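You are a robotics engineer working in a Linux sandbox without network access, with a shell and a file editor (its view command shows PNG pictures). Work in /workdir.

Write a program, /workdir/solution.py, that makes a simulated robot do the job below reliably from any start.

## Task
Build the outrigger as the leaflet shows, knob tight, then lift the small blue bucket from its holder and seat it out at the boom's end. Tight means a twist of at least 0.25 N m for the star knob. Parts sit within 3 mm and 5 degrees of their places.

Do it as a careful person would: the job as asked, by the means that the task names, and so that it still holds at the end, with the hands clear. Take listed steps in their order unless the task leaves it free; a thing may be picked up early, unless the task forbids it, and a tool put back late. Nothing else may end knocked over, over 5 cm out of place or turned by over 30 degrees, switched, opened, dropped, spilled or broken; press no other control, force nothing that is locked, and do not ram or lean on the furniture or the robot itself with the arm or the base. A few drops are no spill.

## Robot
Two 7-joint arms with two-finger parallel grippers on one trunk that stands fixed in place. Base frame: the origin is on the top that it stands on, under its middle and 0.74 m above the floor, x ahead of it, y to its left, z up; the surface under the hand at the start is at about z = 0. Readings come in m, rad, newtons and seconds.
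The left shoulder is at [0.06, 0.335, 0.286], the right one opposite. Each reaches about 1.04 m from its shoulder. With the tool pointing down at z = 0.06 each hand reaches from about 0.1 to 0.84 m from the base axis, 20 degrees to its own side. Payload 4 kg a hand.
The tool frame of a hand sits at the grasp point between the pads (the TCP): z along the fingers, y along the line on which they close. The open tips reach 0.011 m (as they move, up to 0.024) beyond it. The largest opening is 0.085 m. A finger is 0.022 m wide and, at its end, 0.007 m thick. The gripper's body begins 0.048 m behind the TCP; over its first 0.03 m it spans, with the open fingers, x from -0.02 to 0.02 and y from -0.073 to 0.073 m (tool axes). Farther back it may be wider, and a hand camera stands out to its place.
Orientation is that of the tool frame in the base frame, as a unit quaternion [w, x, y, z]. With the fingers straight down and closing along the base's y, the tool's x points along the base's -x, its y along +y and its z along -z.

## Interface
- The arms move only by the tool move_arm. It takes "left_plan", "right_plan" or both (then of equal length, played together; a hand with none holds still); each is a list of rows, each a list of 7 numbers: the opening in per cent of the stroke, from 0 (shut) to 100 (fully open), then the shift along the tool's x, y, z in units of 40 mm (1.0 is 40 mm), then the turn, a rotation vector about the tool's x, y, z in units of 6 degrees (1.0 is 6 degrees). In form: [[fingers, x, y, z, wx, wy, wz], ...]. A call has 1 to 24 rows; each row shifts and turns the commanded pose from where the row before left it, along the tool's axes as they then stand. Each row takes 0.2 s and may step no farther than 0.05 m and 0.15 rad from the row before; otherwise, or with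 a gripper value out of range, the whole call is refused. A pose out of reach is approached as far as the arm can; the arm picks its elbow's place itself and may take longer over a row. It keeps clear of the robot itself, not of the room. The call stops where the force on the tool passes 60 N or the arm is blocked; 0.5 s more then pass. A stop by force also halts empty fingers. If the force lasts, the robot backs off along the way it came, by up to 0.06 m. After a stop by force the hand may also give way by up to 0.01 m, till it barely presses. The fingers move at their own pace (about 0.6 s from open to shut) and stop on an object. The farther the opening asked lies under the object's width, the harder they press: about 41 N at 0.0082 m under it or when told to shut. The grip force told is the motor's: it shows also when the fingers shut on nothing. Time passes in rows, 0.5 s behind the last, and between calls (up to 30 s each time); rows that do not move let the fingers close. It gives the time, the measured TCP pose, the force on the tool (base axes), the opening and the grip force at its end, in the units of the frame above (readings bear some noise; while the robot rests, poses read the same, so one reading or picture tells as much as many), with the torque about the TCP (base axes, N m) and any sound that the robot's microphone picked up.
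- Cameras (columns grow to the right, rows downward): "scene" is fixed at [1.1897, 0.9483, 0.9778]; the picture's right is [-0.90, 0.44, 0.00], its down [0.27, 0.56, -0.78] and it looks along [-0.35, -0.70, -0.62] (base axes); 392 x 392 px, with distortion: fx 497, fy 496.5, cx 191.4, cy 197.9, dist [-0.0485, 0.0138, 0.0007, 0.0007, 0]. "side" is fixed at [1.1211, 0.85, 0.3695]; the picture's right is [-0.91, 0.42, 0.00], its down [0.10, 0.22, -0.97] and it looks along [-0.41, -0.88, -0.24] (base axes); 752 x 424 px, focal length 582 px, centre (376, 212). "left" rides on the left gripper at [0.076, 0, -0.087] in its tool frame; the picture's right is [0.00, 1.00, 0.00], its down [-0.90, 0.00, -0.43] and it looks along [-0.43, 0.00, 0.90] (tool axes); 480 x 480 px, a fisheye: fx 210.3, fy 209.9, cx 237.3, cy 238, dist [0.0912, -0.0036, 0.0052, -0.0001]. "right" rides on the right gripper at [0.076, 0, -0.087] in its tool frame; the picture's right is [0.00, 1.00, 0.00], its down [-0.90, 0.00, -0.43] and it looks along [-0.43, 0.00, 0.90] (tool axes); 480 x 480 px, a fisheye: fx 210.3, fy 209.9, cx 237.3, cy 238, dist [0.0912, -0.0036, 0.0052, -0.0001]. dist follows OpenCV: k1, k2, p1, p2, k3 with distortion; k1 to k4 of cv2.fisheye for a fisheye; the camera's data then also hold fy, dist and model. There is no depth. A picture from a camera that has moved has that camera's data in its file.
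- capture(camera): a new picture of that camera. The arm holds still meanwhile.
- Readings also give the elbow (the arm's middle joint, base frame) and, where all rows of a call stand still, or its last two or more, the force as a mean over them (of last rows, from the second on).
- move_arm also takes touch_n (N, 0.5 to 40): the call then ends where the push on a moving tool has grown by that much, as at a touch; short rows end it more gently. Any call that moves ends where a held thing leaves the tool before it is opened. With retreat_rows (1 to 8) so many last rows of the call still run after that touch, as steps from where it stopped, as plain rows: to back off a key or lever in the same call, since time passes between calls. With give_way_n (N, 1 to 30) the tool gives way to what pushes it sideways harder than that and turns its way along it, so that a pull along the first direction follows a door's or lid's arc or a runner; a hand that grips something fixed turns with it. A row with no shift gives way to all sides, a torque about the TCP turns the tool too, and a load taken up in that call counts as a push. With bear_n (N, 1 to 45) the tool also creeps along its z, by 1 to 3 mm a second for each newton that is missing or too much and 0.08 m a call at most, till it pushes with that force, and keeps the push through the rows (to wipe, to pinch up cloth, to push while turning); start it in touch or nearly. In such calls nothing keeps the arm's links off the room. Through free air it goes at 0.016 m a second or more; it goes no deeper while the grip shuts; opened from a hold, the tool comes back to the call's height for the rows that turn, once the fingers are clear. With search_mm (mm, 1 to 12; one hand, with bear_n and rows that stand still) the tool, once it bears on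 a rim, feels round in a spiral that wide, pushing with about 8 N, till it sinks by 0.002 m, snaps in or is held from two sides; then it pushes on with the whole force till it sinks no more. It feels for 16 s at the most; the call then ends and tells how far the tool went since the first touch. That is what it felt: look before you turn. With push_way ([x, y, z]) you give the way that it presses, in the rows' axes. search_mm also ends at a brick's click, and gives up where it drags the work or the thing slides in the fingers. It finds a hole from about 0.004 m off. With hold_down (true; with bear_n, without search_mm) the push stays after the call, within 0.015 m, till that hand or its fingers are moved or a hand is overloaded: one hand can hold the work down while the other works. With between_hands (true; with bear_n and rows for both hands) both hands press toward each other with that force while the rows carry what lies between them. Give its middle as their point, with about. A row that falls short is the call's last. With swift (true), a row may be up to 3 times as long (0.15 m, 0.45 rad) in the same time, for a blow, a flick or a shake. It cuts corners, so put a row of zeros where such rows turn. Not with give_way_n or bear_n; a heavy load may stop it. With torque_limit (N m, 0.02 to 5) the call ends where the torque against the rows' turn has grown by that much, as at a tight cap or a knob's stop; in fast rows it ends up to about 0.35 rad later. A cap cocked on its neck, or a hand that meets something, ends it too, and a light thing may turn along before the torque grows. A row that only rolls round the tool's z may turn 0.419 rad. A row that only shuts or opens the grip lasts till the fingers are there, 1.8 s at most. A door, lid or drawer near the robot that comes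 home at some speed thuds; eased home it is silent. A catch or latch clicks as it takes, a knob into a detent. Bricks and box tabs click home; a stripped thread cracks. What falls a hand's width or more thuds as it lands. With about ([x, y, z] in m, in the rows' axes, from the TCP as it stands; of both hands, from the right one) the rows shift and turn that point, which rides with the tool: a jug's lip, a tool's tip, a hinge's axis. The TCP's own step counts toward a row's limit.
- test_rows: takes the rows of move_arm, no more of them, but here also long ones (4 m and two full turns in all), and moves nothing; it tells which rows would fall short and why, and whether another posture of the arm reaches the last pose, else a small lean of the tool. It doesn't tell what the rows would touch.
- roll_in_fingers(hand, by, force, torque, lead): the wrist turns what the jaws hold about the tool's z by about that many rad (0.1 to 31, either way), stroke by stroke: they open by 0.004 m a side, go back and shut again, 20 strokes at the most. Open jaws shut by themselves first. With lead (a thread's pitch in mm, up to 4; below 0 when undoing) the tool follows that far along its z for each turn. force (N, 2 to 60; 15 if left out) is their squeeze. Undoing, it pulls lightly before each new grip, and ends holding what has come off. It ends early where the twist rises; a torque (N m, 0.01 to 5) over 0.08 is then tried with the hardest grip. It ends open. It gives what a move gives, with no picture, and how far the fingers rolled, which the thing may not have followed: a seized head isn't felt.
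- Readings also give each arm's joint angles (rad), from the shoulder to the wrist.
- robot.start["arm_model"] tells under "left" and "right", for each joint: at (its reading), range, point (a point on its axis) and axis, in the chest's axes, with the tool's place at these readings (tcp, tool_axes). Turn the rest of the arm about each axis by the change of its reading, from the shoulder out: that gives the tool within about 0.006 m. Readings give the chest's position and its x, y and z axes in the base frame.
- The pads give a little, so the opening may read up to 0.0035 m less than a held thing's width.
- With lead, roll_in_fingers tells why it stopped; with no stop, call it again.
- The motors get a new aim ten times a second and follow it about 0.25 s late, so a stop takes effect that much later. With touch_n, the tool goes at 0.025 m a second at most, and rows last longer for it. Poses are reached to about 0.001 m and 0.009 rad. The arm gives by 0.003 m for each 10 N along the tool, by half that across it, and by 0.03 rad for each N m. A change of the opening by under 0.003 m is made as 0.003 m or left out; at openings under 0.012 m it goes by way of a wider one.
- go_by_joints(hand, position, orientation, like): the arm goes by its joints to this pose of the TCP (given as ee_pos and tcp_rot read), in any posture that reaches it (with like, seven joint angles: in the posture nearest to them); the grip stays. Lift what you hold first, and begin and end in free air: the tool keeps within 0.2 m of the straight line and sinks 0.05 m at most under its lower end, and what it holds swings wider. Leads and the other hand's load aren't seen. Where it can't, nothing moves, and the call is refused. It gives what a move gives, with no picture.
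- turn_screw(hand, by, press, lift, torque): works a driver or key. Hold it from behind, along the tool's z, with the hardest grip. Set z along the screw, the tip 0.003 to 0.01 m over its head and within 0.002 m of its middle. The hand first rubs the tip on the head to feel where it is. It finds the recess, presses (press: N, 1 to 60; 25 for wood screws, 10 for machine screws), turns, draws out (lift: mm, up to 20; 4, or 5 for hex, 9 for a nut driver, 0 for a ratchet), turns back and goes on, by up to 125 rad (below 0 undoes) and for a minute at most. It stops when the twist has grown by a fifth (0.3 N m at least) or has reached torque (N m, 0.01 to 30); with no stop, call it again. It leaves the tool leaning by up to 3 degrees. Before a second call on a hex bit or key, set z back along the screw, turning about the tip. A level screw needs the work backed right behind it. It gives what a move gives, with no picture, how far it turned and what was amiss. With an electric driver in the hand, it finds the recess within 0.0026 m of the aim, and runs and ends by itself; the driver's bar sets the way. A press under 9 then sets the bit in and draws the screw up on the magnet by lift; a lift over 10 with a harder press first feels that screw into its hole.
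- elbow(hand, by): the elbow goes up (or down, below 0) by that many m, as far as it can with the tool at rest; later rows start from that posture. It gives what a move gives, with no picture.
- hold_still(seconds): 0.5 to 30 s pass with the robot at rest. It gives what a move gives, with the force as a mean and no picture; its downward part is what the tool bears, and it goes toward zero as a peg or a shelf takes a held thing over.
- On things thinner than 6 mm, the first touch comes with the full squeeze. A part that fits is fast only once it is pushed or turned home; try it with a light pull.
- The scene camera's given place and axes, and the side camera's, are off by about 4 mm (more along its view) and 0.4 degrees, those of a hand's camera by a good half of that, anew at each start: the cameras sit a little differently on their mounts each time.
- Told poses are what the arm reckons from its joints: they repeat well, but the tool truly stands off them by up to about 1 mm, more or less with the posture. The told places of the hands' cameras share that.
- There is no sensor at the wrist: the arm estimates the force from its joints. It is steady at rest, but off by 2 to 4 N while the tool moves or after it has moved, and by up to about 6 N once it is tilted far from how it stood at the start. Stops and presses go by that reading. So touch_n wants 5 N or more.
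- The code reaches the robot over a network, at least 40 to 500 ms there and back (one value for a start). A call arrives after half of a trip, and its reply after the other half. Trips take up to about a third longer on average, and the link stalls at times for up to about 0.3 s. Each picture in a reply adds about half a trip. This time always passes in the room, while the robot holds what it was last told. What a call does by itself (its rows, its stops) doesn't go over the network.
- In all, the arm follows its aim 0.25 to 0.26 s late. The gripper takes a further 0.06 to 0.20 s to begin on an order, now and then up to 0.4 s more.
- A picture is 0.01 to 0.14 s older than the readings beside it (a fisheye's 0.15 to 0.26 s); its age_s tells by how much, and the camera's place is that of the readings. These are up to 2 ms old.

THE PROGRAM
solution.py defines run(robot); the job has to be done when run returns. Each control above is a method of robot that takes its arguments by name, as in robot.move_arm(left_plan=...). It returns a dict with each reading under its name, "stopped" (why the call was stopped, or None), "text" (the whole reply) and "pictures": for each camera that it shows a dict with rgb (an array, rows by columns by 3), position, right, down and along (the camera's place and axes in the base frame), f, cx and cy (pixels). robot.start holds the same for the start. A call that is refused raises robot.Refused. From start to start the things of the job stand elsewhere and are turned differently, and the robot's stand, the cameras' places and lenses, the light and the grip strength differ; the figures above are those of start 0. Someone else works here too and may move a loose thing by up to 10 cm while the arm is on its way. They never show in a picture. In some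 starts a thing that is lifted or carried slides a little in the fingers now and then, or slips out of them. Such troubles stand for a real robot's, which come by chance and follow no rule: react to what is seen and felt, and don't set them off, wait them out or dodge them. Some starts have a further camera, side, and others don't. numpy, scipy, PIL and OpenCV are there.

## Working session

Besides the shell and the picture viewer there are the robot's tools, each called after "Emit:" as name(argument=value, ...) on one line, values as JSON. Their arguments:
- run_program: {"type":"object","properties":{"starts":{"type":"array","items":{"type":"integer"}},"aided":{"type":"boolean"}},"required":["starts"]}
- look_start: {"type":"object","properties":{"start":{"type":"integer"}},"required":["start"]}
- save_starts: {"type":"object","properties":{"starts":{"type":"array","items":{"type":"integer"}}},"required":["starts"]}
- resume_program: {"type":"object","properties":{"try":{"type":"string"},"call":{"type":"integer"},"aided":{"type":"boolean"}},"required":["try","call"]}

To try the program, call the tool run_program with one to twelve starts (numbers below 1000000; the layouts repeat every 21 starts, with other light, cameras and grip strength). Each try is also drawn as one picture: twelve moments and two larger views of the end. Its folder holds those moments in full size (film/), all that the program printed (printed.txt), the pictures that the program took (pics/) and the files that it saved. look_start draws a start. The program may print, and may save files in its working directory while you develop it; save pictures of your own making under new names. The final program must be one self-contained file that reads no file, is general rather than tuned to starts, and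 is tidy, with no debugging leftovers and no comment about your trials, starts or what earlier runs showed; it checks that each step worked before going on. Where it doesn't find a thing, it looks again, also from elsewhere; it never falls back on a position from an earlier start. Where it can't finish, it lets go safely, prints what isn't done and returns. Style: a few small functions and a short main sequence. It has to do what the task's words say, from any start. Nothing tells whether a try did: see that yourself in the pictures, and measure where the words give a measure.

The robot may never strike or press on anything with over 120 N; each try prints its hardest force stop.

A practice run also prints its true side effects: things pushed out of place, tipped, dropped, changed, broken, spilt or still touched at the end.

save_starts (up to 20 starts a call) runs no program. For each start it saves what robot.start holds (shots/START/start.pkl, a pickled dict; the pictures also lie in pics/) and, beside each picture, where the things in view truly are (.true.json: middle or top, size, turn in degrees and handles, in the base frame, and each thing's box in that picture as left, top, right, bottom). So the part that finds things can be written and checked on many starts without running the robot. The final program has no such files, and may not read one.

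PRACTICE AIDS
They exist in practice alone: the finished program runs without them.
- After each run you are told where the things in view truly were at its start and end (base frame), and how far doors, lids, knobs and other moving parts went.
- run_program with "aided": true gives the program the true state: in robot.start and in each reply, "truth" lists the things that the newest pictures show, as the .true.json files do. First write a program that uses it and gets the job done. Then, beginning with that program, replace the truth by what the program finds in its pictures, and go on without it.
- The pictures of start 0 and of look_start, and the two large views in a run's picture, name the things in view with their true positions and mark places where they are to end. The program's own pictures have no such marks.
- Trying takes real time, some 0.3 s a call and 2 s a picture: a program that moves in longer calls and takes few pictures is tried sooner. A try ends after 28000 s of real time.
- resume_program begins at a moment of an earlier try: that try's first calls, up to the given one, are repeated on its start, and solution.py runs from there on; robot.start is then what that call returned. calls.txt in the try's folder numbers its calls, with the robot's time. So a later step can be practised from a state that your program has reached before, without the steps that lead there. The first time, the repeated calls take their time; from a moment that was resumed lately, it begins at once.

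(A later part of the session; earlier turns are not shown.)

```bash
cd /workdir && ls && wc -l src/*.py && cat all21.sh && cat stub.py && cat brief.sh
```

```text
__pycache__
all21.sh
brief.sh
build.py
cam.py
chaos.py
dev.py
e1.py
e2.py
ed.py
fitlib.py
grip0.npy
grip1.npy
grip2.npy
gripX.npy
gripX2.npy
he0_right.npy
ls_truth.py
mont.py
mounts.pkl
old
p1.py
p2.py
p3.py
pic.py
pics
plates.pkl
runs
shots
solution.py
src
start0
stub.py
stub_chaos.py
sv.py
t1.py
t10.py
t11.py
t12.py
t13.py
t14.py
t15.py
t16.py
t17.py
t18.py
t19.py
t2.py
t20.py
t21.py
t22.py
t23.py
t24.py
t25.py
t26.py
t27.py
t28.py
t29.py
t3.py
t30.py
t31.py
t32.py
t33.py
t34.py
t35.py
t36.py
t37.py
t38.py
t39.py
t4.py
t40.py
t41.py
t42.py
t43.py
t44.py
t45.py
t46.py
t47.py
t48.py
t49.py
t5.py
t50.py
t51.py
t52.py
t53.py
t54.py
t55.py
t56.py
t6.py
t60.py
t61.py
t62.py
t63.py
t7.py
t8.py
t9.py
topmap.py
truth.py
v
wrap.py
xarm.py
xlib.py
   81 src/a_geom.py
  174 src/b_shapes.py
  134 src/c_view.py
  210 src/d_find.py
  133 src/e_arm.py
  243 src/f_plan.py
  182 src/g_bench.py
  338 src/h_job.py
 1495 total
(python3 t21.py 0 1 2 3 4 5 6 7 8 9 10 > v/o1.txt 2>&1 &  python3 t21.py 11 12 13 14 15 16 17 18 19 20 > v/o2.txt 2>&1; wait); cat v/o1.txt v/o2.txt
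import sys; sys.path.insert(0,'/workdir')
import wrap
def run(robot): wrap.go(robot)
#!/bin/bash
# brief.sh RUN : one block per start
for d in $(ls -d runs/$1_start* | sort -V); do echo "== $d: $(grep -c search_mm $d/log.txt) searches; $(grep -c go_by_joints $d/log.txt) flips; $(grep -c '=== .* DONE' $d/log.txt) parts; $(tail -1 $d/log.txt)"; grep -E "TROUBLE|Error|DROP|^fallen|^hand_over" $d/log.txt | grep -v purpose | sed 's/ views share//; s/\[[0-9.]*s\]//; s/\. / /g; s/\.\]/]/g; s/  */ /g' | cut -c1-130 | head -${2:-12}; done
```

```bash
cd /workdir && cat src/a_*.py src/b_*.py src/c_*.py
```

```text
import collections
import contextlib
import copy
import functools
import itertools

import cv2
import numpy as np
from scipy.spatial.transform import Rotation

UP = np.array([0.0, 0.0, 1.0])
RANDOM = np.random.default_rng(0)
inv = np.linalg.inv


class Trouble(Exception):
    """A step did not go as it should."""


# ---------------------------------------------------------------- poses

def rigid(place, turn):
    pose = np.zeros((*place.shape[:-1], 4, 4))
    pose[..., :3, :3], pose[..., :3, 3], pose[..., 3, 3] = turn.as_matrix(), place, 1
    return pose


def frame(x=0.0, y=0.0, z=0.0, yaw=0.0, pitch=0.0, roll=0.0):
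    """A 4x4 pose from a place (m) and turns about z, y and x (degrees), or a stack of poses from arrays of these."""
    values = np.stack(np.broadcast_arrays(x, y, z, yaw, pitch, roll), -1)
    return rigid(values[..., :3], Rotation.from_euler("ZYX", values[..., 3:], degrees=True))


def nudge(step):
    """A pose from a shift and a rotation vector."""
    return rigid(step[..., :3], Rotation.from_rotvec(step[..., 3:]))


def difference(a, b):
    """The shift and rotation vector that lead from pose a to pose b, in a's axes."""
    step = inv(a) @ b
    return np.concatenate([step[..., :3, 3], Rotation.from_matrix(step[..., :3, :3]).as_rotvec()], -1)


def apply(pose, points):
    """The points moved by a pose, or by each of a stack of poses."""
    return points @ np.swapaxes(pose[..., :3, :3], -1, -2) + (pose[:, None, :3, 3] if pose.ndim > 2 else pose[:3, 3])


def raised(pose, height):
    return frame(z=height) @ pose


def backed(pose, distance):
    """A pose of the tool drawn back upward, or along its fingers or pads if these lean much."""
    across, along = pose[:3, 1], pose[:3, 2]
    way = -along if along[2] > -0.68 else unit(UP - across * across[2] * (abs(across[2]) > 0.25))
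    return frame(*distance * way) @ pose


def length(vectors):
    return np.linalg.norm(vectors, axis=-1)


def unit(vectors):
    return vectors / (length(vectors)[..., None] + 1e-12)


def heading(vectors):
    return np.degrees(np.arctan2(vectors[..., 1], vectors[..., 0]))


def apart(a, b):
    return length(a[..., :3, 3] - b[..., :3, 3])


def turns(count):
    return frame(yaw=np.arange(count) * 360 / count)


DOWN = frame(roll=180)
# ---------------------------------------------------------------- shapes

def polygon(corners, z, step=0.003):
    """Points all round a polygon at height z."""
    corners = np.array(corners, float)[:, :2]
    sides = [np.linspace(a, b, max(1, round(length(b - a) / step)), endpoint=False)
             for a, b in zip(corners, np.roll(corners, -1, 0)) if length(b - a) > 1e-6]
    return np.insert(np.vstack(sides), 2, z, axis=1)


def circle(x, y, radius, z, count=24):
    angle = np.arange(count) * 2 * np.pi / count
    return np.c_[x + radius * np.cos(angle), y + radius * np.sin(angle), np.full(count, z)]


def block(x, y, long, wide, foot, top, radius=0.0):
    """An upright box with rounded corners: its middle, the half sizes of its core, and the radius."""
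    return np.array([x, y, (foot + top) / 2, long / 2 - radius, wide / 2 - radius, (top - foot) / 2, radius])


def post(x, y, radius, foot, top):
    return block(x, y, 2 * radius, 2 * radius, foot, top, radius)


def rims(solid, margin=0.0, step=0.003):
    """Points round the top and round the foot of a block."""
    x, y, z, a, b, c, radius = solid
    arcs = [circle(x + u * a, y + v * b, radius + margin, 0)[np.arange(6 * k, 6 * k + 7) % 24]
            for k, (u, v) in enumerate([(1, 1), (-1, 1), (-1, -1), (1, -1)])]
    return polygon(np.vstack(arcs), z + c, step), polygon(np.vstack(arcs), z - c, step)


def gaps(points, solids):
    """How far points (their last axis but one runs over the solids) lie from blocks."""
    x, y, z = np.moveaxis(np.maximum(abs(points - solids[:, :3]) - solids[:, 3:6], 0), -1, 0)
    return np.hypot(np.maximum(np.hypot(x, y) - solids[:, 6], 0), z)


def segments(loop):
    return np.stack([loop, np.roll(loop, -1, 0)], 1)


def face(loop, eye):
    """The outline of a flat face, as short segments, if the eye is on the side from which it runs anticlockwise."""
    return segments(loop)[:len(loop) * (np.cross(loop, np.roll(loop, -1, 0)).sum(0) @ (eye - loop[0]) > 0)]


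def silhouette(top, bottom, eye):
    """The outline of a solid with these two rims, as short segments."""
    facing = (np.cross(bottom - top, np.roll(top, -1, 0) - top) * (eye - top)).sum(1) > 0
    above, below = eye[2] > top[0, 2], eye[2] < bottom[0, 2]
    lines = [segments(top)[facing != above][:, ::1 if above else -1],
             segments(bottom)[facing != below][:, ::-1 if below else 1]]
    for k in np.flatnonzero(facing != np.roll(facing, 1)):
        side = segments(np.linspace(top[k], bottom[k], int(length(top[k] - bottom[k]) / 0.003) + 2))[:-1]
        lines.append(side if facing[k] else side[:, ::-1])
    return np.vstack(lines)


class Shape:
    """A rigid thing: the blocks that it fills, and the edges that show in pictures.

    Each edge is a flat loop or a pair of rims, with a tint: the mix of red, green, blue and redness
    that is larger inside it than outside (all zero: any change of colour counts)."""

    def __init__(self, solids, edges=()):
        self.solids, self.edges = np.array(solids), edges
        self.hulls = [np.vstack(rims(solid, step=0.012)) for solid in solids]
        self.skin = np.unique(np.vstack(self.hulls).round(3), axis=0)
        self.radius = length(self.skin[:, :2]).max()

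    def outline(self, eye):
        lines = [silhouette(*edge, eye) if isinstance(edge, tuple) else face(edge, eye) for edge, _ in self.edges]
        return np.vstack(lines), np.repeat([tint for _, tint in self.edges], [len(line) for line in lines], 0)


class Moved:
    """A shape's outline as it lies in another frame, such as that of the tool that holds it."""

    def __init__(self, shape, pose):
        self.shape, self.pose = shape, pose

    def outline(self, eye):
        lines, tint = self.shape.outline(apply(inv(self.pose), eye))
        return apply(self.pose, lines.reshape(-1, 3)).reshape(-1, 2, 3), tint


ANY, DARK, PALE = (0, 0, 0, 0), (-0.7, -0.5, -0.3, 0), (0, 0.4, 0.9, 0)
RED, ORANGE, YELLOW, BLUE = (0, 0, 0, 100), (1.2, -1.2, 0, 0), (0.5, 0.5, -1, 0), (-0.8, 0, 0.8, 0)
PLATE, LABEL = block(0, 0, 0.219, 0.083, 0, 0.012), block(0.02, -0.0305, 0.07, 0.0155, 0, 0.012)
RISER, BOOM = block(0, 0, 0.19, 0.036, 0, 0.032), block(0, 0, 0.31, 0.034, 0, 0.012)
STRIP, SLEEVE = block(0, 0, 0.2, 0.05, 0, 0.01), post(0, 0, 0.0079, 0, 0.058)
CROSS = [block(0, 0, 0.17, 0.024, 0, 0.014, 0.008), block(0, 0, 0.024, 0.17, 0, 0.014, 0.008), post(0, 0, 0.0275, 0, 0.014)]
PINS = circle(0, 0, 0.0742, 0.014, 4)
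# The bucket's hanging handle is the first half of this ring, a point for each degree.
HANDLE = apply(frame(z=0.12, yaw=3, roll=25), circle(0, 0, 1, 0, 360) * (0.086, -0.094, 0))


def faces(solid, tint):
    """The edges of a box's faces, its top and its underside first."""
    x, y, z, a, b, c, _ = solid
    sides = [(frame(roll=roll), (a, b, c)) for roll in (0, 180)] + [(frame(roll=roll), (a, c, b)) for roll in (90, -90)]
    sides += [(frame(pitch=pitch), (c, b, a)) for pitch in (90, -90)]
    return [(apply(frame(x, y, z) @ turn, polygon([(u, v), (-u, v), (-u, -v), (u, -v)], w)), tint) for turn, (u, v, w) in sides]


def holes(xs, radius, depth):
    return [edge for x in xs for edge in [(circle(x, 0, radius, depth), DARK), (circle(x, 0, radius, 0)[::-1], DARK)]]


def make_shapes():
    """The things on the table, each with its origin in the middle of its underside."""
    lobes = circle(0, 0, 0.0173 + 0.0029 * abs(np.cos(np.arange(48) * np.pi / 8)) ** 3, 0.017, 48)
    arm = np.array([(24.7, -12, 0), (77, -12, 0), (82.7, -9.7, 0), (85, -4, 0), (85, 4, 0), (82.7, 9.7, 0), (77, 12, 0),
                    (24.7, 12, 0), (19.5, 19.5, 0)]) / 1000
    cross = np.vstack([apply(turn, arm) for turn in turns(4)])
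    sheet = apply(frame(y=-0.0965, roll=60), polygon([(-0.21, 0), (0.21, 0), (0.21, 0.304), (-0.21, 0.304)], 0, 0.01))
    return {
        "plate": Shape([PLATE, post(-0.045, 0, 0.004, 0, 0.079), post(0.045, 0, 0.004, 0, 0.0595)],
                       [(rims(PLATE)[0], PALE), (rims(LABEL)[0], YELLOW)]),
        "riser": Shape([RISER], faces(RISER, ANY) + holes((-0.045, 0.045), 0.0045, 0.032)),
        "boom": Shape([BOOM, block(0.135, 0, 0.016, 0.016, 0.012, 0.025)], faces(BOOM, ANY)[:2] + holes((-0.115, -0.025), 0.0045, 0.012)),
        "knob": Shape([post(0, 0, 0.02, 0, 0.018)], [((lobes, lobes - 0.012 * UP), RED)] + holes([0], 0.004, 0.018)),
        "cross": Shape(CROSS + [post(x, y, 0.003, 0.014, 0.048) for x, y, _ in PINS],
                       [((polygon(cross, 0.014), polygon(cross, 0)), ORANGE), *faces(block(0, 0, 0.0166, 0.0166, 0, 0.014), DARK)[:2]]),
        "sleeve": Shape([SLEEVE], [(rims(SLEEVE), DARK)] + holes([0], 0.0036, 0.058)),
        "bucket": Shape([post(0, 0, 0.064, 0, 0.05), post(0, 0, 0.071, 0.05, 0.095), post(0, 0, 0.08, 0.095, 0.136)]
                        + [post(x, y, 0.007, z - 0.006, z + 0.006) for x, y, z in HANDLE[:181:18]],
                        [((circle(0, 0, 0.079, 0.135, 96), circle(0, 0, 0.079, 0.131, 96)), BLUE)]),
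        "holder": Shape([block(0, 0, 0.17, 0.17, 0, 0.014), post(0, 0, 0.07, 0, 0.059)]
                        + [post(x, y, 0.008, 0, 0.059) for radius in (0.078, 0.093) for x, y, _ in circle(0, 0, radius, 0, 8)[1::2]]),
        "strip": Shape([STRIP, block(0, 0, 0.16, 0.008, 0, 0.026)], [(rims(STRIP)[0], PALE)]),
        # The leaflet's foot is drawn in a little: a finger may brush it to fetch what has slid against it.
        "leaflet": Shape([block(0, 0.004 + 0.26 * z, 0.42, 0.185 - 0.52 * z, z - 0.01, z + 0.01) for z in np.arange(14) * 0.02],
                         [(sheet, PALE)]),
        "lying sleeve": Shape([block(0, 0, 0.058, 0.0158, 0, 0.0158)]),
    }


SHAPES = make_shapes()

# Straight edges of the open gripper's outline in its own camera (tool frame, mm; one half).
JAW_EDGES = np.array([
    [11.0, -47.34, 7.73, 11.0, -41.44, 7.41], [8.67, -42.6, 11.21, -8.23, -42.6, 11.37],
    [-11.0, -42.6, 6.38, -11.0, -42.6, -21.16], [6.86, -55.95, -22.36, 6.96, -55.79, -2.42],
    [12.31, -69.54, -69.72, 12.02, -73.42, -41.86], [16.68, -30.34, -47.59, 16.6, -20.63, -58.92],
    [17.21, -28.14, -68.35, 17.19, -37.51, -57.35], [-11.43, -58.44, -64.63, -11.37, -61.61, -39.83],
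    [10.5, -12.24, -48.26, 10.26, -6.99, -48.22], [8.05, -37.36, -73.95, 8.19, -31.24, -65.58]]) / 1000
CAMERA_MOUNT = frame(0.0757, 0, -0.0867, pitch=-25.48) @ frame(yaw=90)


class Jaws:
    def outline(self, eye):
        half = np.vstack([segments(np.linspace(edge[3:], edge[:3], 9))[:-1] for edge in JAW_EDGES])
        lines = np.vstack([half, half[:, ::-1] * (1, -1, 1)])
        return lines, np.tile(DARK, (len(lines), 1))


def tip_reach(width):
    """How far the finger tips stand out beyond the TCP at this opening."""
    return np.sqrt(0.057 ** 2 - (width / 2 - 0.0056) ** 2) - 0.0325


@functools.cache
def gripper_pieces(width):
    """Points on the edges of the gripper's convex pieces at this opening, in the tool frame."""
    y, z = width / 2, tip_reach(width)
    sections = [(0.011, [(y, z), (y + 0.007, z), (y + 0.0135, z - 0.014), (y + 0.0135, z - 0.04), (y, z - 0.038)]),
                (0.0175, [(y, z - 0.049), (y + 0.006, z - 0.043), (y + 0.014, z - 0.049), (0.02, -0.085), (0.005, -0.085)]),
                (0.0125, [(y + 0.008, z - 0.04), (y + 0.035, z - 0.042), (0.064 + y / 4, -0.075), (0.03, -0.1)]),
                (0.02, [(0, -0.06), (0.016, -0.06), (0.045, -0.08), (0.045, -0.1), (0, -0.1)]),
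                (0.011, [(0, -0.048), (0.0125, -0.048), (0.0125, -0.08), (0, -0.08)])]
    return [np.vstack([np.roll(polygon(corners, x, 0.009), 1, 1) for x in (-half, 0, half)]) * (1, side, 1)
            for half, corners in sections for side in (-1, 1)]
# ---------------------------------------------------------------- pictures

# Colours as logarithms of green, red / green and blue / green, each less that of the table top.
TONES = [("table", 0, 0, 0), ("table", -0.55, 0.02, -0.02), ("table", 0.1, -0.08, 0.1), ("floor", 0, -0.17, 0.03),
         ("dark", -0.4, -0.25, 0.27), ("dark", -1.2, -0.1, 0.13), ("pale", 0.4, -0.25, 0.27), ("pale", 0.8, -0.22, 0.2),
         ("red", -0.7, 0.8, 0.18), ("red", -0.2, 0.4, 0.2), ("orange", 0.1, 0.38, -0.33), ("orange", -0.5, 0.5, -0.4),
         ("blue", 0, -0.8, 0.57), ("yellow", 0.55, -0.1, -0.55), ("wood", 0.52, -0.1, 0)]


def table_tone(tones):
    """The table top's tone: the reddest of the browns that are common in a picture."""
    browns = tones[(abs(tones - (4.5, 0.26, -0.3)) < (1.0, 0.17, 0.22)).all(1)]
    if len(browns) < 100:
        return np.array([4.5, 0.27, -0.3])
    tone = np.median(browns[browns[:, 1] >= np.percentile(browns[:, 1], 85)], 0)
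    for _ in range(6):
        tone = np.average(browns, 0, np.exp(-length((browns - tone) / (0.6, 0.04, 0.06)) ** 2))
    return tone


def sample(image, pixels, how=cv2.INTER_LINEAR):
    return cv2.remap(image, (pixels if pixels.ndim > 2 else pixels[None]).astype(np.float32), None, how)


class View:
    """A picture with the pose of its camera and a mask of what is not hidden in it."""

    def __init__(self, picture, pose=None):
        self.picture, self.pose, self.labels = picture, pose, None
        self.rgb = cv2.GaussianBlur(picture["rgb"].astype(np.float32), (0, 0), 0.6)
        if pose is None:
            self.pose = np.eye(4)
            self.pose[:3] = np.array([picture[key] for key in ("right", "down", "along", "position")]).T
        rows, columns = np.indices(self.rgb.shape[:2])
        lens = 258 if picture.get("model") == "fisheye" else np.inf
        self.clear = np.float32(np.hypot(columns - picture["cx"], rows - picture["cy"]) < lens)

    def pixels(self, points):
        picture = self.picture
        x, y, z = np.moveaxis(apply(inv(self.pose), points), -1, 0)
        off = np.hypot(x, y) + 1e-9
        angle = np.arctan2(off, z)
        k = picture.get("dist", np.zeros(4))
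        if picture.get("model") == "fisheye":
            radius = angle * np.polyval([*k[::-1], 1], np.minimum(angle, 1.5) ** 2)
        else:
            slope = np.tan(np.minimum(angle, 0.9))
            radius = slope * np.polyval([k[1], k[0], 1], slope ** 2)
        return np.stack([picture["f"] * x / off * radius + picture["cx"] - 0.5,
                         picture.get("fy", picture["f"]) * y / off * radius + picture["cy"] - 0.5], -1)

    def behind(self, hulls):
        """A copy in which convex bodies, given by points on their edges, are masked."""
        view = copy.copy(self)
        view.clear = self.clear.copy()
        for points in hulls:
            hull = cv2.convexHull(self.pixels(points).round().astype(np.int32))
            cv2.fillConvexPoly(view.clear, hull, 0)
            cv2.polylines(view.clear, [hull], True, 0, 2)
        return view

    def within(self, loop):
        """A copy in which all that lies outside a loop of points is masked."""
        view = copy.copy(self)
        view.clear = self.clear * cv2.fillPoly(0 * self.clear, [self.pixels(loop).round().astype(np.int32)], 1)
        return view

    def shows(self, colours):
        """An image that is 1 where the picture has one of these colours and -1 elsewhere."""
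        if self.labels is None:
            red, green, blue = np.moveaxis(np.log(self.rgb + 2), -1, 0)
            tones = np.dstack([green, red - green, blue - green])
            tones -= table_tone(tones[self.clear > 0][::7])
            self.labels = np.argmin([((tones - np.float32(tone[1:])) ** 2) @ np.float32([0.09, 1, 1]) for tone in TONES], 0)
        return np.float32([1 if tone[0] in colours else -1 for tone in TONES])[self.labels]


def edge_offsets(view, where, outward, tint, reach):
    """How many pixels outward of each point the picture's edge lies, and how clear it is (0 to 1)."""
    steps = np.arange(-reach - 1, reach + 1.1, 0.25)
    line = where[:, None] + steps[:, None] * outward[:, None]
    across = outward[:, None, ::-1] * (1, -1)
    rgb = abs(sum(sample(view.rgb, line + k * across, cv2.INTER_CUBIC) for k in (-1, 0, 1)) / 3)
    tinted = (np.dstack([rgb, np.log((rgb[..., 0] + 10) / (rgb[..., 1] + 10))]) * tint[:, None]).sum(2)
    light = rgb ** 2 / (2 * rgb.mean(1, keepdims=True) + 1)
    strength = np.where(tint.any(1)[:, None], tinted[:, :-4] - tinted[:, 4:], length(light[:, :-4] - light[:, 4:]))
    before, here, after = strength[:, :-2], strength[:, 1:-1], strength[:, 2:]
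    peaks = np.where((here >= before) & (here > after), here, 0)
    best = np.arange(len(where)), np.argmax(np.minimum(peaks, 60) * np.exp(-(steps[3:-3] / reach) ** 2), 1)
    fine = 0.125 * (before - after)[best] / np.minimum((before - 2 * here + after)[best], -1e-3)
    return steps[3:-3][best[1]] + fine.clip(-0.25, 0.25), ((peaks[best] - 3) / 12).clip(0, 1)


def edge_rows(view, shape, pose, reach):
    """A row for each bit of a shape's outline in view: its offset, its clarity, its slopes by the pose."""
    lines, tint = shape.outline(apply(inv(pose), view.pose[:3, 3]))
    ends = view.pixels(apply(pose, lines))
    shown = len(lines) and sample(view.clear, ends.mean(1))[0] > 0.99
    if not np.any(shown):
        return np.zeros((0, 8))
    lines, tint, ends = lines[shown], tint[shown], ends[shown]
    where, outward = ends.mean(1), unit(ends[:, 1] - ends[:, 0])[:, ::-1] * (-1, 1)
    moved = [view.pixels(apply(pose @ nudge(1e-5 * axis), lines)).mean(1) for axis in np.eye(6)]
    return np.column_stack([*edge_offsets(view, where, outward, tint, reach), ((moved - where) * outward).sum(2).T / 1e-5])


def fit(views, shape, pose, spread, reaches=(6, 4, 2.5, 1.5)):
    """Lays a shape's edges on those of pictures, from a pose known to within spread (m, rad).

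    A seventh unknown takes up the part of a pixel by which blur swells or shrinks the whole outline.
    Gives the pose and the share of the outline in view that was found there."""
    step, spread = np.zeros(7), np.array([*spread, 0.4])
    for reach in reaches:
        rows = np.vstack([np.zeros((0, 8))] + [edge_rows(view, shape, pose @ nudge(step[:6]), reach) for view in views])
        if len(rows) < 15:
            return pose, 0.0
        offset, clarity, slopes, change = rows[:, 0] - step[6], rows[:, 1], np.c_[rows[:, 2:], np.ones(len(rows))], np.zeros(7)
        for tolerance in np.array([1, 0.5, 0.3, 0.2, 0.2]) * reach:
            weight = 4 * clarity / (1 + ((offset - slopes @ change) / tolerance) ** 2)
            change = np.linalg.solve(slopes.T @ (slopes * weight[:, None]) + np.diag(spread ** -2),
                                     slopes.T @ (weight * offset) - step / spread ** 2)
        step += change
    return pose @ nudge(step[:6]), np.mean((clarity > 0.1) & (abs(offset - slopes @ change) < 0.7))


def best_fit(views, shape, guesses, spread, **how):
    return max((fit(views, shape, guess, spread, **how) for guess in guesses), key=lambda found: found[1])


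def camera_mount(picture):
    """Where a hand's camera truly sits in the tool frame, from the open jaws in its picture."""
    guesses = [inv(CAMERA_MOUNT @ frame(z=z)) for z in (-0.004, 0, 0.004)]
    tool, share = best_fit([View(picture, np.eye(4))], Jaws(), guesses, [0.003] * 6, reaches=(9, 6, 4, 2.5, 1.5))
    return inv(tool) if share > 0.5 else CAMERA_MOUNT
```

```bash
cd /workdir && cat src/d_*.py src/e_*.py
```

```text
# ---------------------------------------------------------------- finding things

CELL = 0.004
LYING = frame(-0.029, 0, 0.0079, pitch=90)
FLAT, FREE = (0.004, 0.004, 0.00005, 0.0002, 0.0002, 0.05), (0.01, 0.01, 0.01, 0.3, 0.3, 0.3)
# How things look from afar: their colours, the heights at which to slice them, the turns (degrees) to try.
LOOKS = {"plate": ("pale yellow", [0.0119], range(0, 180, 5)),
         "leaflet": ("pale", [0.001], range(0, 360, 4)),
         "bucket": ("blue", [0.1, 0.135], [0]),
         "strip": ("wood", [0.0099], range(0, 180, 5)),
         "cross": ("orange red", [0.01], range(0, 90, 6)),
         "knob": ("red", [0.012], [0]),
         "boom": ("pale dark", [0.01], range(0, 180, 3)),
         "riser": ("dark", [0.01, 0.028], range(0, 180, 5)),
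         "sleeve": ("dark", [0.015, 0.03, 0.05], [0]),
         "lying sleeve": ("dark", [0.008], range(0, 180, 12))}

# What colours leave open: which way round a thing lies, how the knob's lobes stand, whether the bucket is in its holder.
GUESSES = {"boom": turns(2), "knob": turns(18)[:3], "bucket": [frame(z=0.014), frame()]}
# Coloured spots that tell how the bucket is turned: the handle, its hinges and the wall beside them.
MARKS = [("pale", HANDLE[:181:3]), ("pale", HANDLE[[-1, 181]]), ("blue", HANDLE[[-4, 184]])]


class Thing:
    def __init__(self, name, pose, shape=None):
        self.name, self.pose, self.shape = name, pose, shape or SHAPES[name]
        self.seated = self.tumbled = False

    def hulls(self):
        return [apply(self.pose, hull) for hull in self.shape.hulls]

    def lies(self):
        return abs(self.pose[2, 2]) < 0.5 and not self.tumbled

    def attitude(self):
        """The pose, over the origin, in which the thing would rest on the side that is now most nearly down."""
        axis = abs(self.pose[2, :3]).argmax()
        pose = rigid(0 * UP, Rotation.align_vectors([UP], [self.pose[:3, axis] * np.sign(self.pose[2, axis])])[0]) @ self.pose
        middle = apply(pose, self.shape.solids[0, :3])
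        return frame(-middle[0], -middle[1], -apply(pose, self.shape.skin)[:, 2].min()) @ pose

    def middle(self):
        return apply(self.pose, self.shape.solids[0, :3])

    def covers(self, point, margin=0.0):
        """Whether a point lies over or under the thing."""
        local = apply(inv(self.pose), point)
        return gaps(np.c_[np.tile(local[:2], (len(self.shape.solids), 1)), self.shape.solids[:, 2]], self.shape.solids).min() <= margin

    def refit(self, views, spread=FLAT, guesses=(np.eye(4),), **how):
        """Corrects the place and the heading by the nearest pictures; gives the share of the outline that was found."""
        nearest, level = sorted(views, key=lambda view: apart(view.pose, self.pose))[:3], frame(*self.pose[:3, 3])
        outline = Moved(self.shape, inv(level) @ self.pose)
        level, share = best_fit(nearest, outline, [level @ guess for guess in guesses], spread, **how)
        self.pose = level @ outline.pose
        return share


def grid(centre, span):
    steps = CELL * np.arange(-round(span / CELL), round(span / CELL) + 1)
    return np.stack(np.meshgrid(centre[0] + steps, centre[1] + steps, [0.0], indexing="ij"), -1)[:, :, 0]


def evidence(views, points, colours):
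    """From 1 to -1: whether the pictures show these colours at the points. Near pictures count more."""
    total, weights = 0 * points[..., 0], 1e4
    for view in views:
        pixels = view.pixels(points)
        weight = sample(view.clear, pixels) * (view.picture["f"] / length(points - view.pose[:3, 3])) ** 2
        total, weights = total + weight * sample(view.shows(colours), pixels), weights + weight
    return np.float32(total / weights)


@functools.cache
def stencil(shape, z, yaw):
    """Weights that are positive inside a slice of a shape and negative just round it."""
    cells = apply(frame(z=z, yaw=-yaw), grid((0, 0), shape.radius + 0.02))
    gap = gaps(cells[:, :, None], shape.solids).min(2)
    inside, around = gap == 0, (gap > 0.004) & (gap < 0.016)
    return np.float32(inside / inside.sum() - around / around.sum()) / 2


def likely_places(views, name, centre, span):
    """The poses on the table where a thing's colours fit, the best first, each with a score up to 1."""
    colours, heights, yaws = LOOKS[name]
    cells = grid(centre, span)
    layers = [evidence(views, cells + z * UP, colours) for z in heights]
    scores = np.array([np.mean([cv2.filter2D(layer, -1, stencil(SHAPES[name], z, yaw), borderType=cv2.BORDER_CONSTANT)
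                                for z, layer in zip(heights, layers)], 0) for yaw in yaws])
    best = scores.max(0)
    while best.max() > 0.2:
        cell = np.unravel_index(best.argmax(), best.shape)
        yield frame(*cells[cell], yaws[scores[:, cell[0], cell[1]].argmax()]), best[cell]
        best[length(cells - cells[cell]) < max(0.018, SHAPES[name].radius / 5)] = -1


def recognise(views, look, pose, known):
    """The thing that shows at a likely place, standing on whatever is there, and how well it fits."""
    thing = Thing(look.split()[-1], pose @ LYING if look == "lying sleeve" else pose)
    if look == "leaflet":
        return thing, thing.refit(views, (0.02, 0.02, *FLAT[2:5], 0.1), turns(2), reaches=(16, 10, 6, 3, 2))
    floors = [other.shape.solids[0, 5] * 2 for other in known if other.name in ("plate", "strip") and other.covers(pose[:3, 3])]
    thing.pose = raised(thing.pose, max(floors, default=0))
    return thing, thing.refit(views, guesses=GUESSES.get(look, turns(1)))


def taken(point, things):
    """Whether a point lies in one of these things, the flat ones aside."""
    return any(gaps(apply(inv(thing.pose), point), thing.shape.solids).min() < 0.004
               for thing in things if thing.name not in ("plate", "strip", "holder"))


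def candidates(views, name, centre, span, known):
    """(Score, thing) for all that looks like a thing of one kind round a centre, the best first."""
    found = []
    for look in [look for look in LOOKS if look.endswith(name)]:
        places = (place for place in likely_places(views, look, centre, span) if not taken(place[0][:3, 3], known))
        for pose, score in itertools.islice(places, {"leaflet": 16, "sleeve": 10}.get(look, 6)):
            thing, share = recognise(views, look, pose, known)
            found.append((score * share, thing))
    return sorted(found, key=lambda pair: -pair[0])


def plate_in(views):
    """(Share of the outline found, plate) by its three best pictures, each fitted alone: the fixed cameras are some way off."""
    found = [(0.0, None)]
    for (pose, _), turn in itertools.product(itertools.islice(likely_places(views, "plate", (0.4, 0), 0.85), 8), turns(2)):
        fits = [(*fit([view], SHAPES["plate"], pose @ turn, FLAT), view) for view in views]
        fits = sorted(fits, key=lambda found: found[1])[-3:]
        nearest = min(fits, key=lambda found: apart(found[2].pose, pose))
        found.append((np.mean([share for _, share, _ in fits]), Thing("plate", nearest[0])))
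    return max(found, key=lambda pair: pair[0])


def turn_to_handle(views, bucket):
    """Turns the bucket about its axis to where the pictures show its handle; what shows beside its mouth counts twice."""
    poses, beside = bucket.pose @ turns(360), [view.behind([apply(bucket.pose, circle(0, 0, 0.079, 0.135))]) for view in views]
    scores = sum(evidence(views, apply(poses, points), colours).mean(1) for colours, points in MARKS)
    bucket.pose = poses[np.argmax(scores + evidence(beside, apply(poses, HANDLE[:181]), "pale").mean(1))]


# ---------------------------------------------------------------- finding a part that has fallen

@functools.cache
def surface(shape):
    """Points spread over a shape's surface, and the normals there."""
    def gap(points):
        return gaps(points[:, None], shape.solids).min(1)

    cloud = RANDOM.uniform(shape.skin.min(0) - 0.001, shape.skin.max(0) + 0.001, (40000, 3))
    points = cloud[abs(gap(cloud) - 0.0004) < 0.0004][:300]
    return points, unit(np.transpose([gap(points + 1e-4 * axis) - gap(points) for axis in np.eye(3)]))


def rough_poses(views, name, centre):
    """Poses of any attitude near a centre in which a part covers most of its colours: the ends of random uphill walks."""
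    colours, (points, normals) = LOOKS[name][0], surface(SHAPES[name])
    images, levers = [view.shows(colours) * view.clear for view in views], np.sqrt(points.var(0).sum() - points.var(0))
    ceiling = 0.2 if name == "bucket" else 0.1

    def cover(poses):
        total, placed = 0, apply(poses, points)
        for view, image in zip(views, images):
            rays = apply(inv(poses), view.pose[None, :3, 3]) - points
            total += (sample(image, view.pixels(placed)) * (rays * normals).sum(2).clip(0) / length(rays) ** 3).mean(1)
        return total * (placed[..., 2].mean(1) < ceiling) / (1 - 50 * placed[..., 2].min(1).clip(max=0))

    places = RANDOM.uniform((-0.2, -0.2, 0.005), (0.2, 0.2, ceiling), (30000, 3)) + centre * (1, 1, 0)
    places = places[np.argsort(-evidence(views, places, colours)[0])[:600]]
    poses = rigid(places, Rotation.random(len(places), random_state=RANDOM))
    scores = cover(poses)
    for stride in np.geomspace(0.02, 0.001, 200):
        steps = RANDOM.normal(0, stride, (len(poses), 6)) * RANDOM.integers(0, 2, (len(poses), 6))
        tried = poses @ nudge(steps / np.r_[1, 1, 1, levers])
        gains = cover(tried) - scores
        poses[gains > 0], scores = tried[gains > 0], scores + gains.clip(0)
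        best = np.argsort(-scores)[:max(int(0.97 * len(poses)), 16)]
        poses, scores = poses[best], scores[best]
    return poses


def likelihood(views, thing):
    """What speaks for a pose besides its outline: its colours, resting on the table, not sunk into it, the right way up."""
    skin, colours = apply(thing.pose, thing.shape.skin), evidence(views, apply(thing.pose, surface(thing.shape)[0]), LOOKS[thing.name][0])
    foot = np.float32(skin[skin[:, 2] < 0.004, :2])
    rests = len(foot) and cv2.pointPolygonTest(cv2.convexHull(foot), tuple(thing.middle()[:2]), True) > -0.003
    return 0.2 * colours.mean() + 0.05 * rests - 0.2 * (skin[:, 2].min() < -0.006) + 0.01 * thing.pose[2, 2]


def fallen(views, bare, guess):
    """(Share of the outline found, part) for the part that best fits pictures, near a guess and in whatever attitude.

    The bare pictures are the same ones with all masked that could be taken for the part."""
    def fitted(pose):
        pose, share = fit(views, shape, pose, FREE, reaches=(10, 6, 4, 2.5, 1.5))
        return share, Thing(name, pose)

    def best(found):
        return max(found, key=lambda pair: pair[0] + likelihood(views, pair[1]))

    name, shape, middle = guess.name, guess.shape, frame(*guess.shape.solids[0, :3])
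    spins, found = GUESSES["knob"] if name == "knob" else turns(2), []
    _, first = best(fitted(pose @ spin) for pose in [guess.pose, *rough_poses(bare, name, guess.middle())] for spin in spins)
    for roll, spin in itertools.product(range(0, 360, 30), spins):
        share, free = fitted(first.pose @ middle @ frame(roll=roll) @ spin @ inv(middle))
        level = Thing(name, frame(*free.middle()[:2]) @ free.attitude())
        free.tumbled, level.tumbled = free.pose[2, 2] < 0.999, level.pose[2, 2] < 0.5
        same = length(apply(free.pose, shape.skin) - apply(level.pose, shape.skin)).max() < 0.006
        found += [(share, free), (max(level.refit(views), share * same) + 0.05, level)]
    return best(found)
# ---------------------------------------------------------------- arms

UPPER, FORE, HAND, REACH, STROKE = 0.421, 0.314, 0.3095, 0.722, 0.085
ROW = np.r_[[0.04] * 3, [np.radians(6)] * 3]


def stepped(waypoints, to_pose, pace=1.0):
    """Poses a row apart that lead through waypoints, starting and ending gently."""
    fine = np.vstack([np.linspace(a, b, 12) for a, b in zip(waypoints, waypoints[1:])])
    steps = difference(to_pose(fine[:-1]), to_pose(fine[1:]))
    way = np.r_[0, np.cumsum(np.maximum(length(steps[:, :3]) / 0.035, length(steps[:, 3:]) / 0.11) / pace + 1e-9)]
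    speeds = np.minimum(np.arange(1, np.ceil(way[-1]) + 3), 3)
    marks = np.cumsum(np.minimum(speeds, speeds[::-1]))
    return list(to_pose(np.transpose([np.interp(marks * way[-1] / marks[-1], way, column) for column in fine.T])))


class Arm:
    """One arm: its readings, the pose that it was last told (aim), and what it holds."""

    def __init__(self, robot, side):
        self.robot, self.side, self.opening, self.load, self.shunned = robot, side, 100, None, []
        model = robot.start["arm_model"][side]
        self.shoulder = np.array([*model["point"][0][:2], robot.start["chest position"][2]])
        self.winding = np.sign(model["axis"][0][2])
        self.mount = camera_mount(robot.start["pictures"][side])
        self.read(robot.start)

    def read(self, reply):
        self.tool = self.aim = frame(*reply[self.side + "_ee_pos"])
        self.tool[:3, :3] = Rotation.from_quat(np.roll(reply[self.side + "_tcp_rot"], -1)).as_matrix()
        self.width, self.elbow, self.joints = (reply[f"{self.side}_{key}"] for key in ("gripper_width", "elbow", "joint angles"))
        self.stopped = reply["stopped"] or ""
        if self.load:
            self.load.pose = self.tool @ self.held

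    def play(self, poses, **how):
        """Moves through poses and comes to rest, unless the robot stops on the way."""
        poses = poses + [poses[-1]] * 3
        for part in np.array_split(poses, -(-len(poses) // 24)):
            rows = [[self.opening, *(difference(a, b) / ROW).tolist()] for a, b in zip([self.aim, *part], part)]
            self.read(self.robot.move_arm(**{self.side + "_plan": rows}, **how))
            miss = difference(self.tool, part[-1])
            if self.stopped or "bear_n" in how:
                return
            if "touch_n" in how or length(miss[:3]) < 0.001 and length(miss[3:]) < 0.0045:
                self.aim = part[-1]
            elif length(miss[:3]) > 0.008 or length(miss[3:]) > 0.03:
                raise Trouble(f"the {self.side} arm fell short")

    def slide(self, target, pace=0.4, **how):
        """Moves straight to a pose."""
        start = self.aim
        self.play(stepped([np.zeros(6), difference(start, target)], lambda step: start @ nudge(step), pace), **how)

    def grip(self, opening):
        self.opening = opening
        self.play([self.aim])

    def posture(self, pose):
        """A pose as the wrist's bearing and distance from the shoulder, the height, and the tool's twist and lean."""
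        out = pose[:3, 3] - HAND * pose[:3, 2] - self.shoulder
        angles = Rotation.from_matrix((frame(yaw=-heading(out)) @ pose @ DOWN)[:3, :3]).as_euler("ZYX", degrees=True)
        return np.array([heading(out), length(out[:2]), pose[2, 3], *angles])

    def posture_now(self):
        posture = self.posture(self.aim)
        posture[3] += 360 * round((self.winding * np.degrees(self.joints[6]) - posture[3]) / 360)
        return posture

    def pose(self, posture):
        bearing, radius, z, twist, pitch, roll = np.transpose(posture)
        pose = frame(*self.shoulder, bearing) @ frame(radius, 0, 0, twist, pitch, roll + 180) @ frame(z=HAND)
        pose[..., 2, 3] = z
        return pose

    def above(self, pose, rise):
        """The pose raised, with the wrist drawn in as far as that needs."""
        posture = self.posture(raised(pose, rise))
        height = self.links(pose)[2][2] + rise - self.shoulder[2]
        posture[1] = min(posture[1], np.sqrt(max((REACH - 0.001) ** 2 - height ** 2, 0)))
        return self.pose(posture)

    def links(self, pose):
        """Shoulder, raised elbow and wrist for a pose of the tool, or for a stack of them."""
        wrist = pose[..., :3, 3] - HAND * pose[..., :3, 2]
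        span, way = length(wrist - self.shoulder)[..., None], unit(wrist - self.shoulder)
        along = np.minimum((span ** 2 + UPPER ** 2 - FORE ** 2) / (2 * span), UPPER)
        rise = np.sqrt(np.maximum(UPPER ** 2 - along ** 2, 0)) * unit(UP - way * way[..., 2:])
        return self.shoulder, self.shoulder + along * way + rise, wrist

    def reaches(self, pose):
        shoulder, elbow, wrist = self.links(pose)
        span, straight = length(wrist - shoulder), np.sum(unit(wrist - elbow) * pose[..., :3, 2], -1)
        return (0.28 < span) & (span < REACH) & (length((wrist - shoulder)[..., :2]) > 0.2) & (straight > -0.35)

    def strain(self, pose):
        """How awkward poses are: stretched, folded, crowded, twisted, leaning, with a straight wrist, or tried in vain."""
        shoulder, elbow, wrist = self.links(pose)
        out, span = wrist - shoulder, length(wrist - shoulder)
        twist, outward = (heading(pose[..., :3, 0]) - heading(out) + 180) % 360 - 180, heading(out) * np.sign(shoulder[1])
        bend = np.sum(np.cross(unit(wrist - elbow), pose[..., :3, 2]) * unit(np.cross(UP, out)), -1)
        crowding = 0.21 - length((wrist - shoulder * (1, -1, 1))[..., :2])
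        failures = sum((apart(pose, other) < 0.02) & (np.sum(pose[..., :3, :3] * other[:3, :3], (-1, -2)) > 2.9) for other in self.shunned)
        cost = (40 * np.max([span - 0.69, 0.35 - span, crowding, 0 * span], 0) + (twist / 150) ** 4 + 2 * (1 + pose[..., 2, 2])
                + 8 * np.maximum(0.3 - bend, 0) + 0.6 * failures)
        possible = self.reaches(pose) & (pose[..., 2, 2] < -0.3) & (abs(twist) <= 150) & (-100 < outward) & (outward < 150)
        return np.where(possible, cost, np.inf)[()]

    def bulk(self, pose):
        """Balls (x, y, z, radius) that fill the arm's links, the hand's body and its camera."""
        shoulder, elbow, wrist = self.links(pose)
        links = np.vstack([np.linspace(shoulder, elbow, 8)[3:], np.linspace(elbow, wrist, 6)[1:]])
        hand = apply(pose, np.array([(0, 0, -z) for z in (0.125, 0.155, 0.185, 0.22, 0.26)] + [(0.072, 0, -0.1)]))
        return np.c_[np.vstack([links, hand]), [0.065] * 10 + [0.044] * 5 + [0.033]]

    def mirrored(self):
        """Whether the arm reaches backward over its shoulder, which leaves its first joint little room."""
        return abs(self.winding * np.degrees(self.joints[0]) - self.posture(self.tool)[0]) > 80

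    def face_forward(self):
        bearing, _, _, twist, _, _ = self.winding * np.radians(self.posture_now())
        orientation = np.roll(Rotation.from_matrix(self.tool[:3, :3]).as_quat(), 1)
        self.read(self.robot.go_by_joints(hand=self.side, position=self.tool[:3, 3].tolist(), orientation=orientation.tolist(),
                                          like=[bearing, 0.4, 0, 1.4, 0, 1.3, twist]))

    def raise_elbow(self):
        if self.elbow[2] < self.links(self.tool)[1][2] - 0.03:
            self.read(self.robot.elbow(hand=self.side, by=0.25))

    def look(self, picture=None):
        """What the hand's camera sees past the gripper."""
        picture = picture or self.robot.capture(camera=self.side)["pictures"][self.side]
        return View(picture, self.tool @ self.mount).behind([apply(self.tool, piece) for piece in gripper_pieces(self.width)])
```

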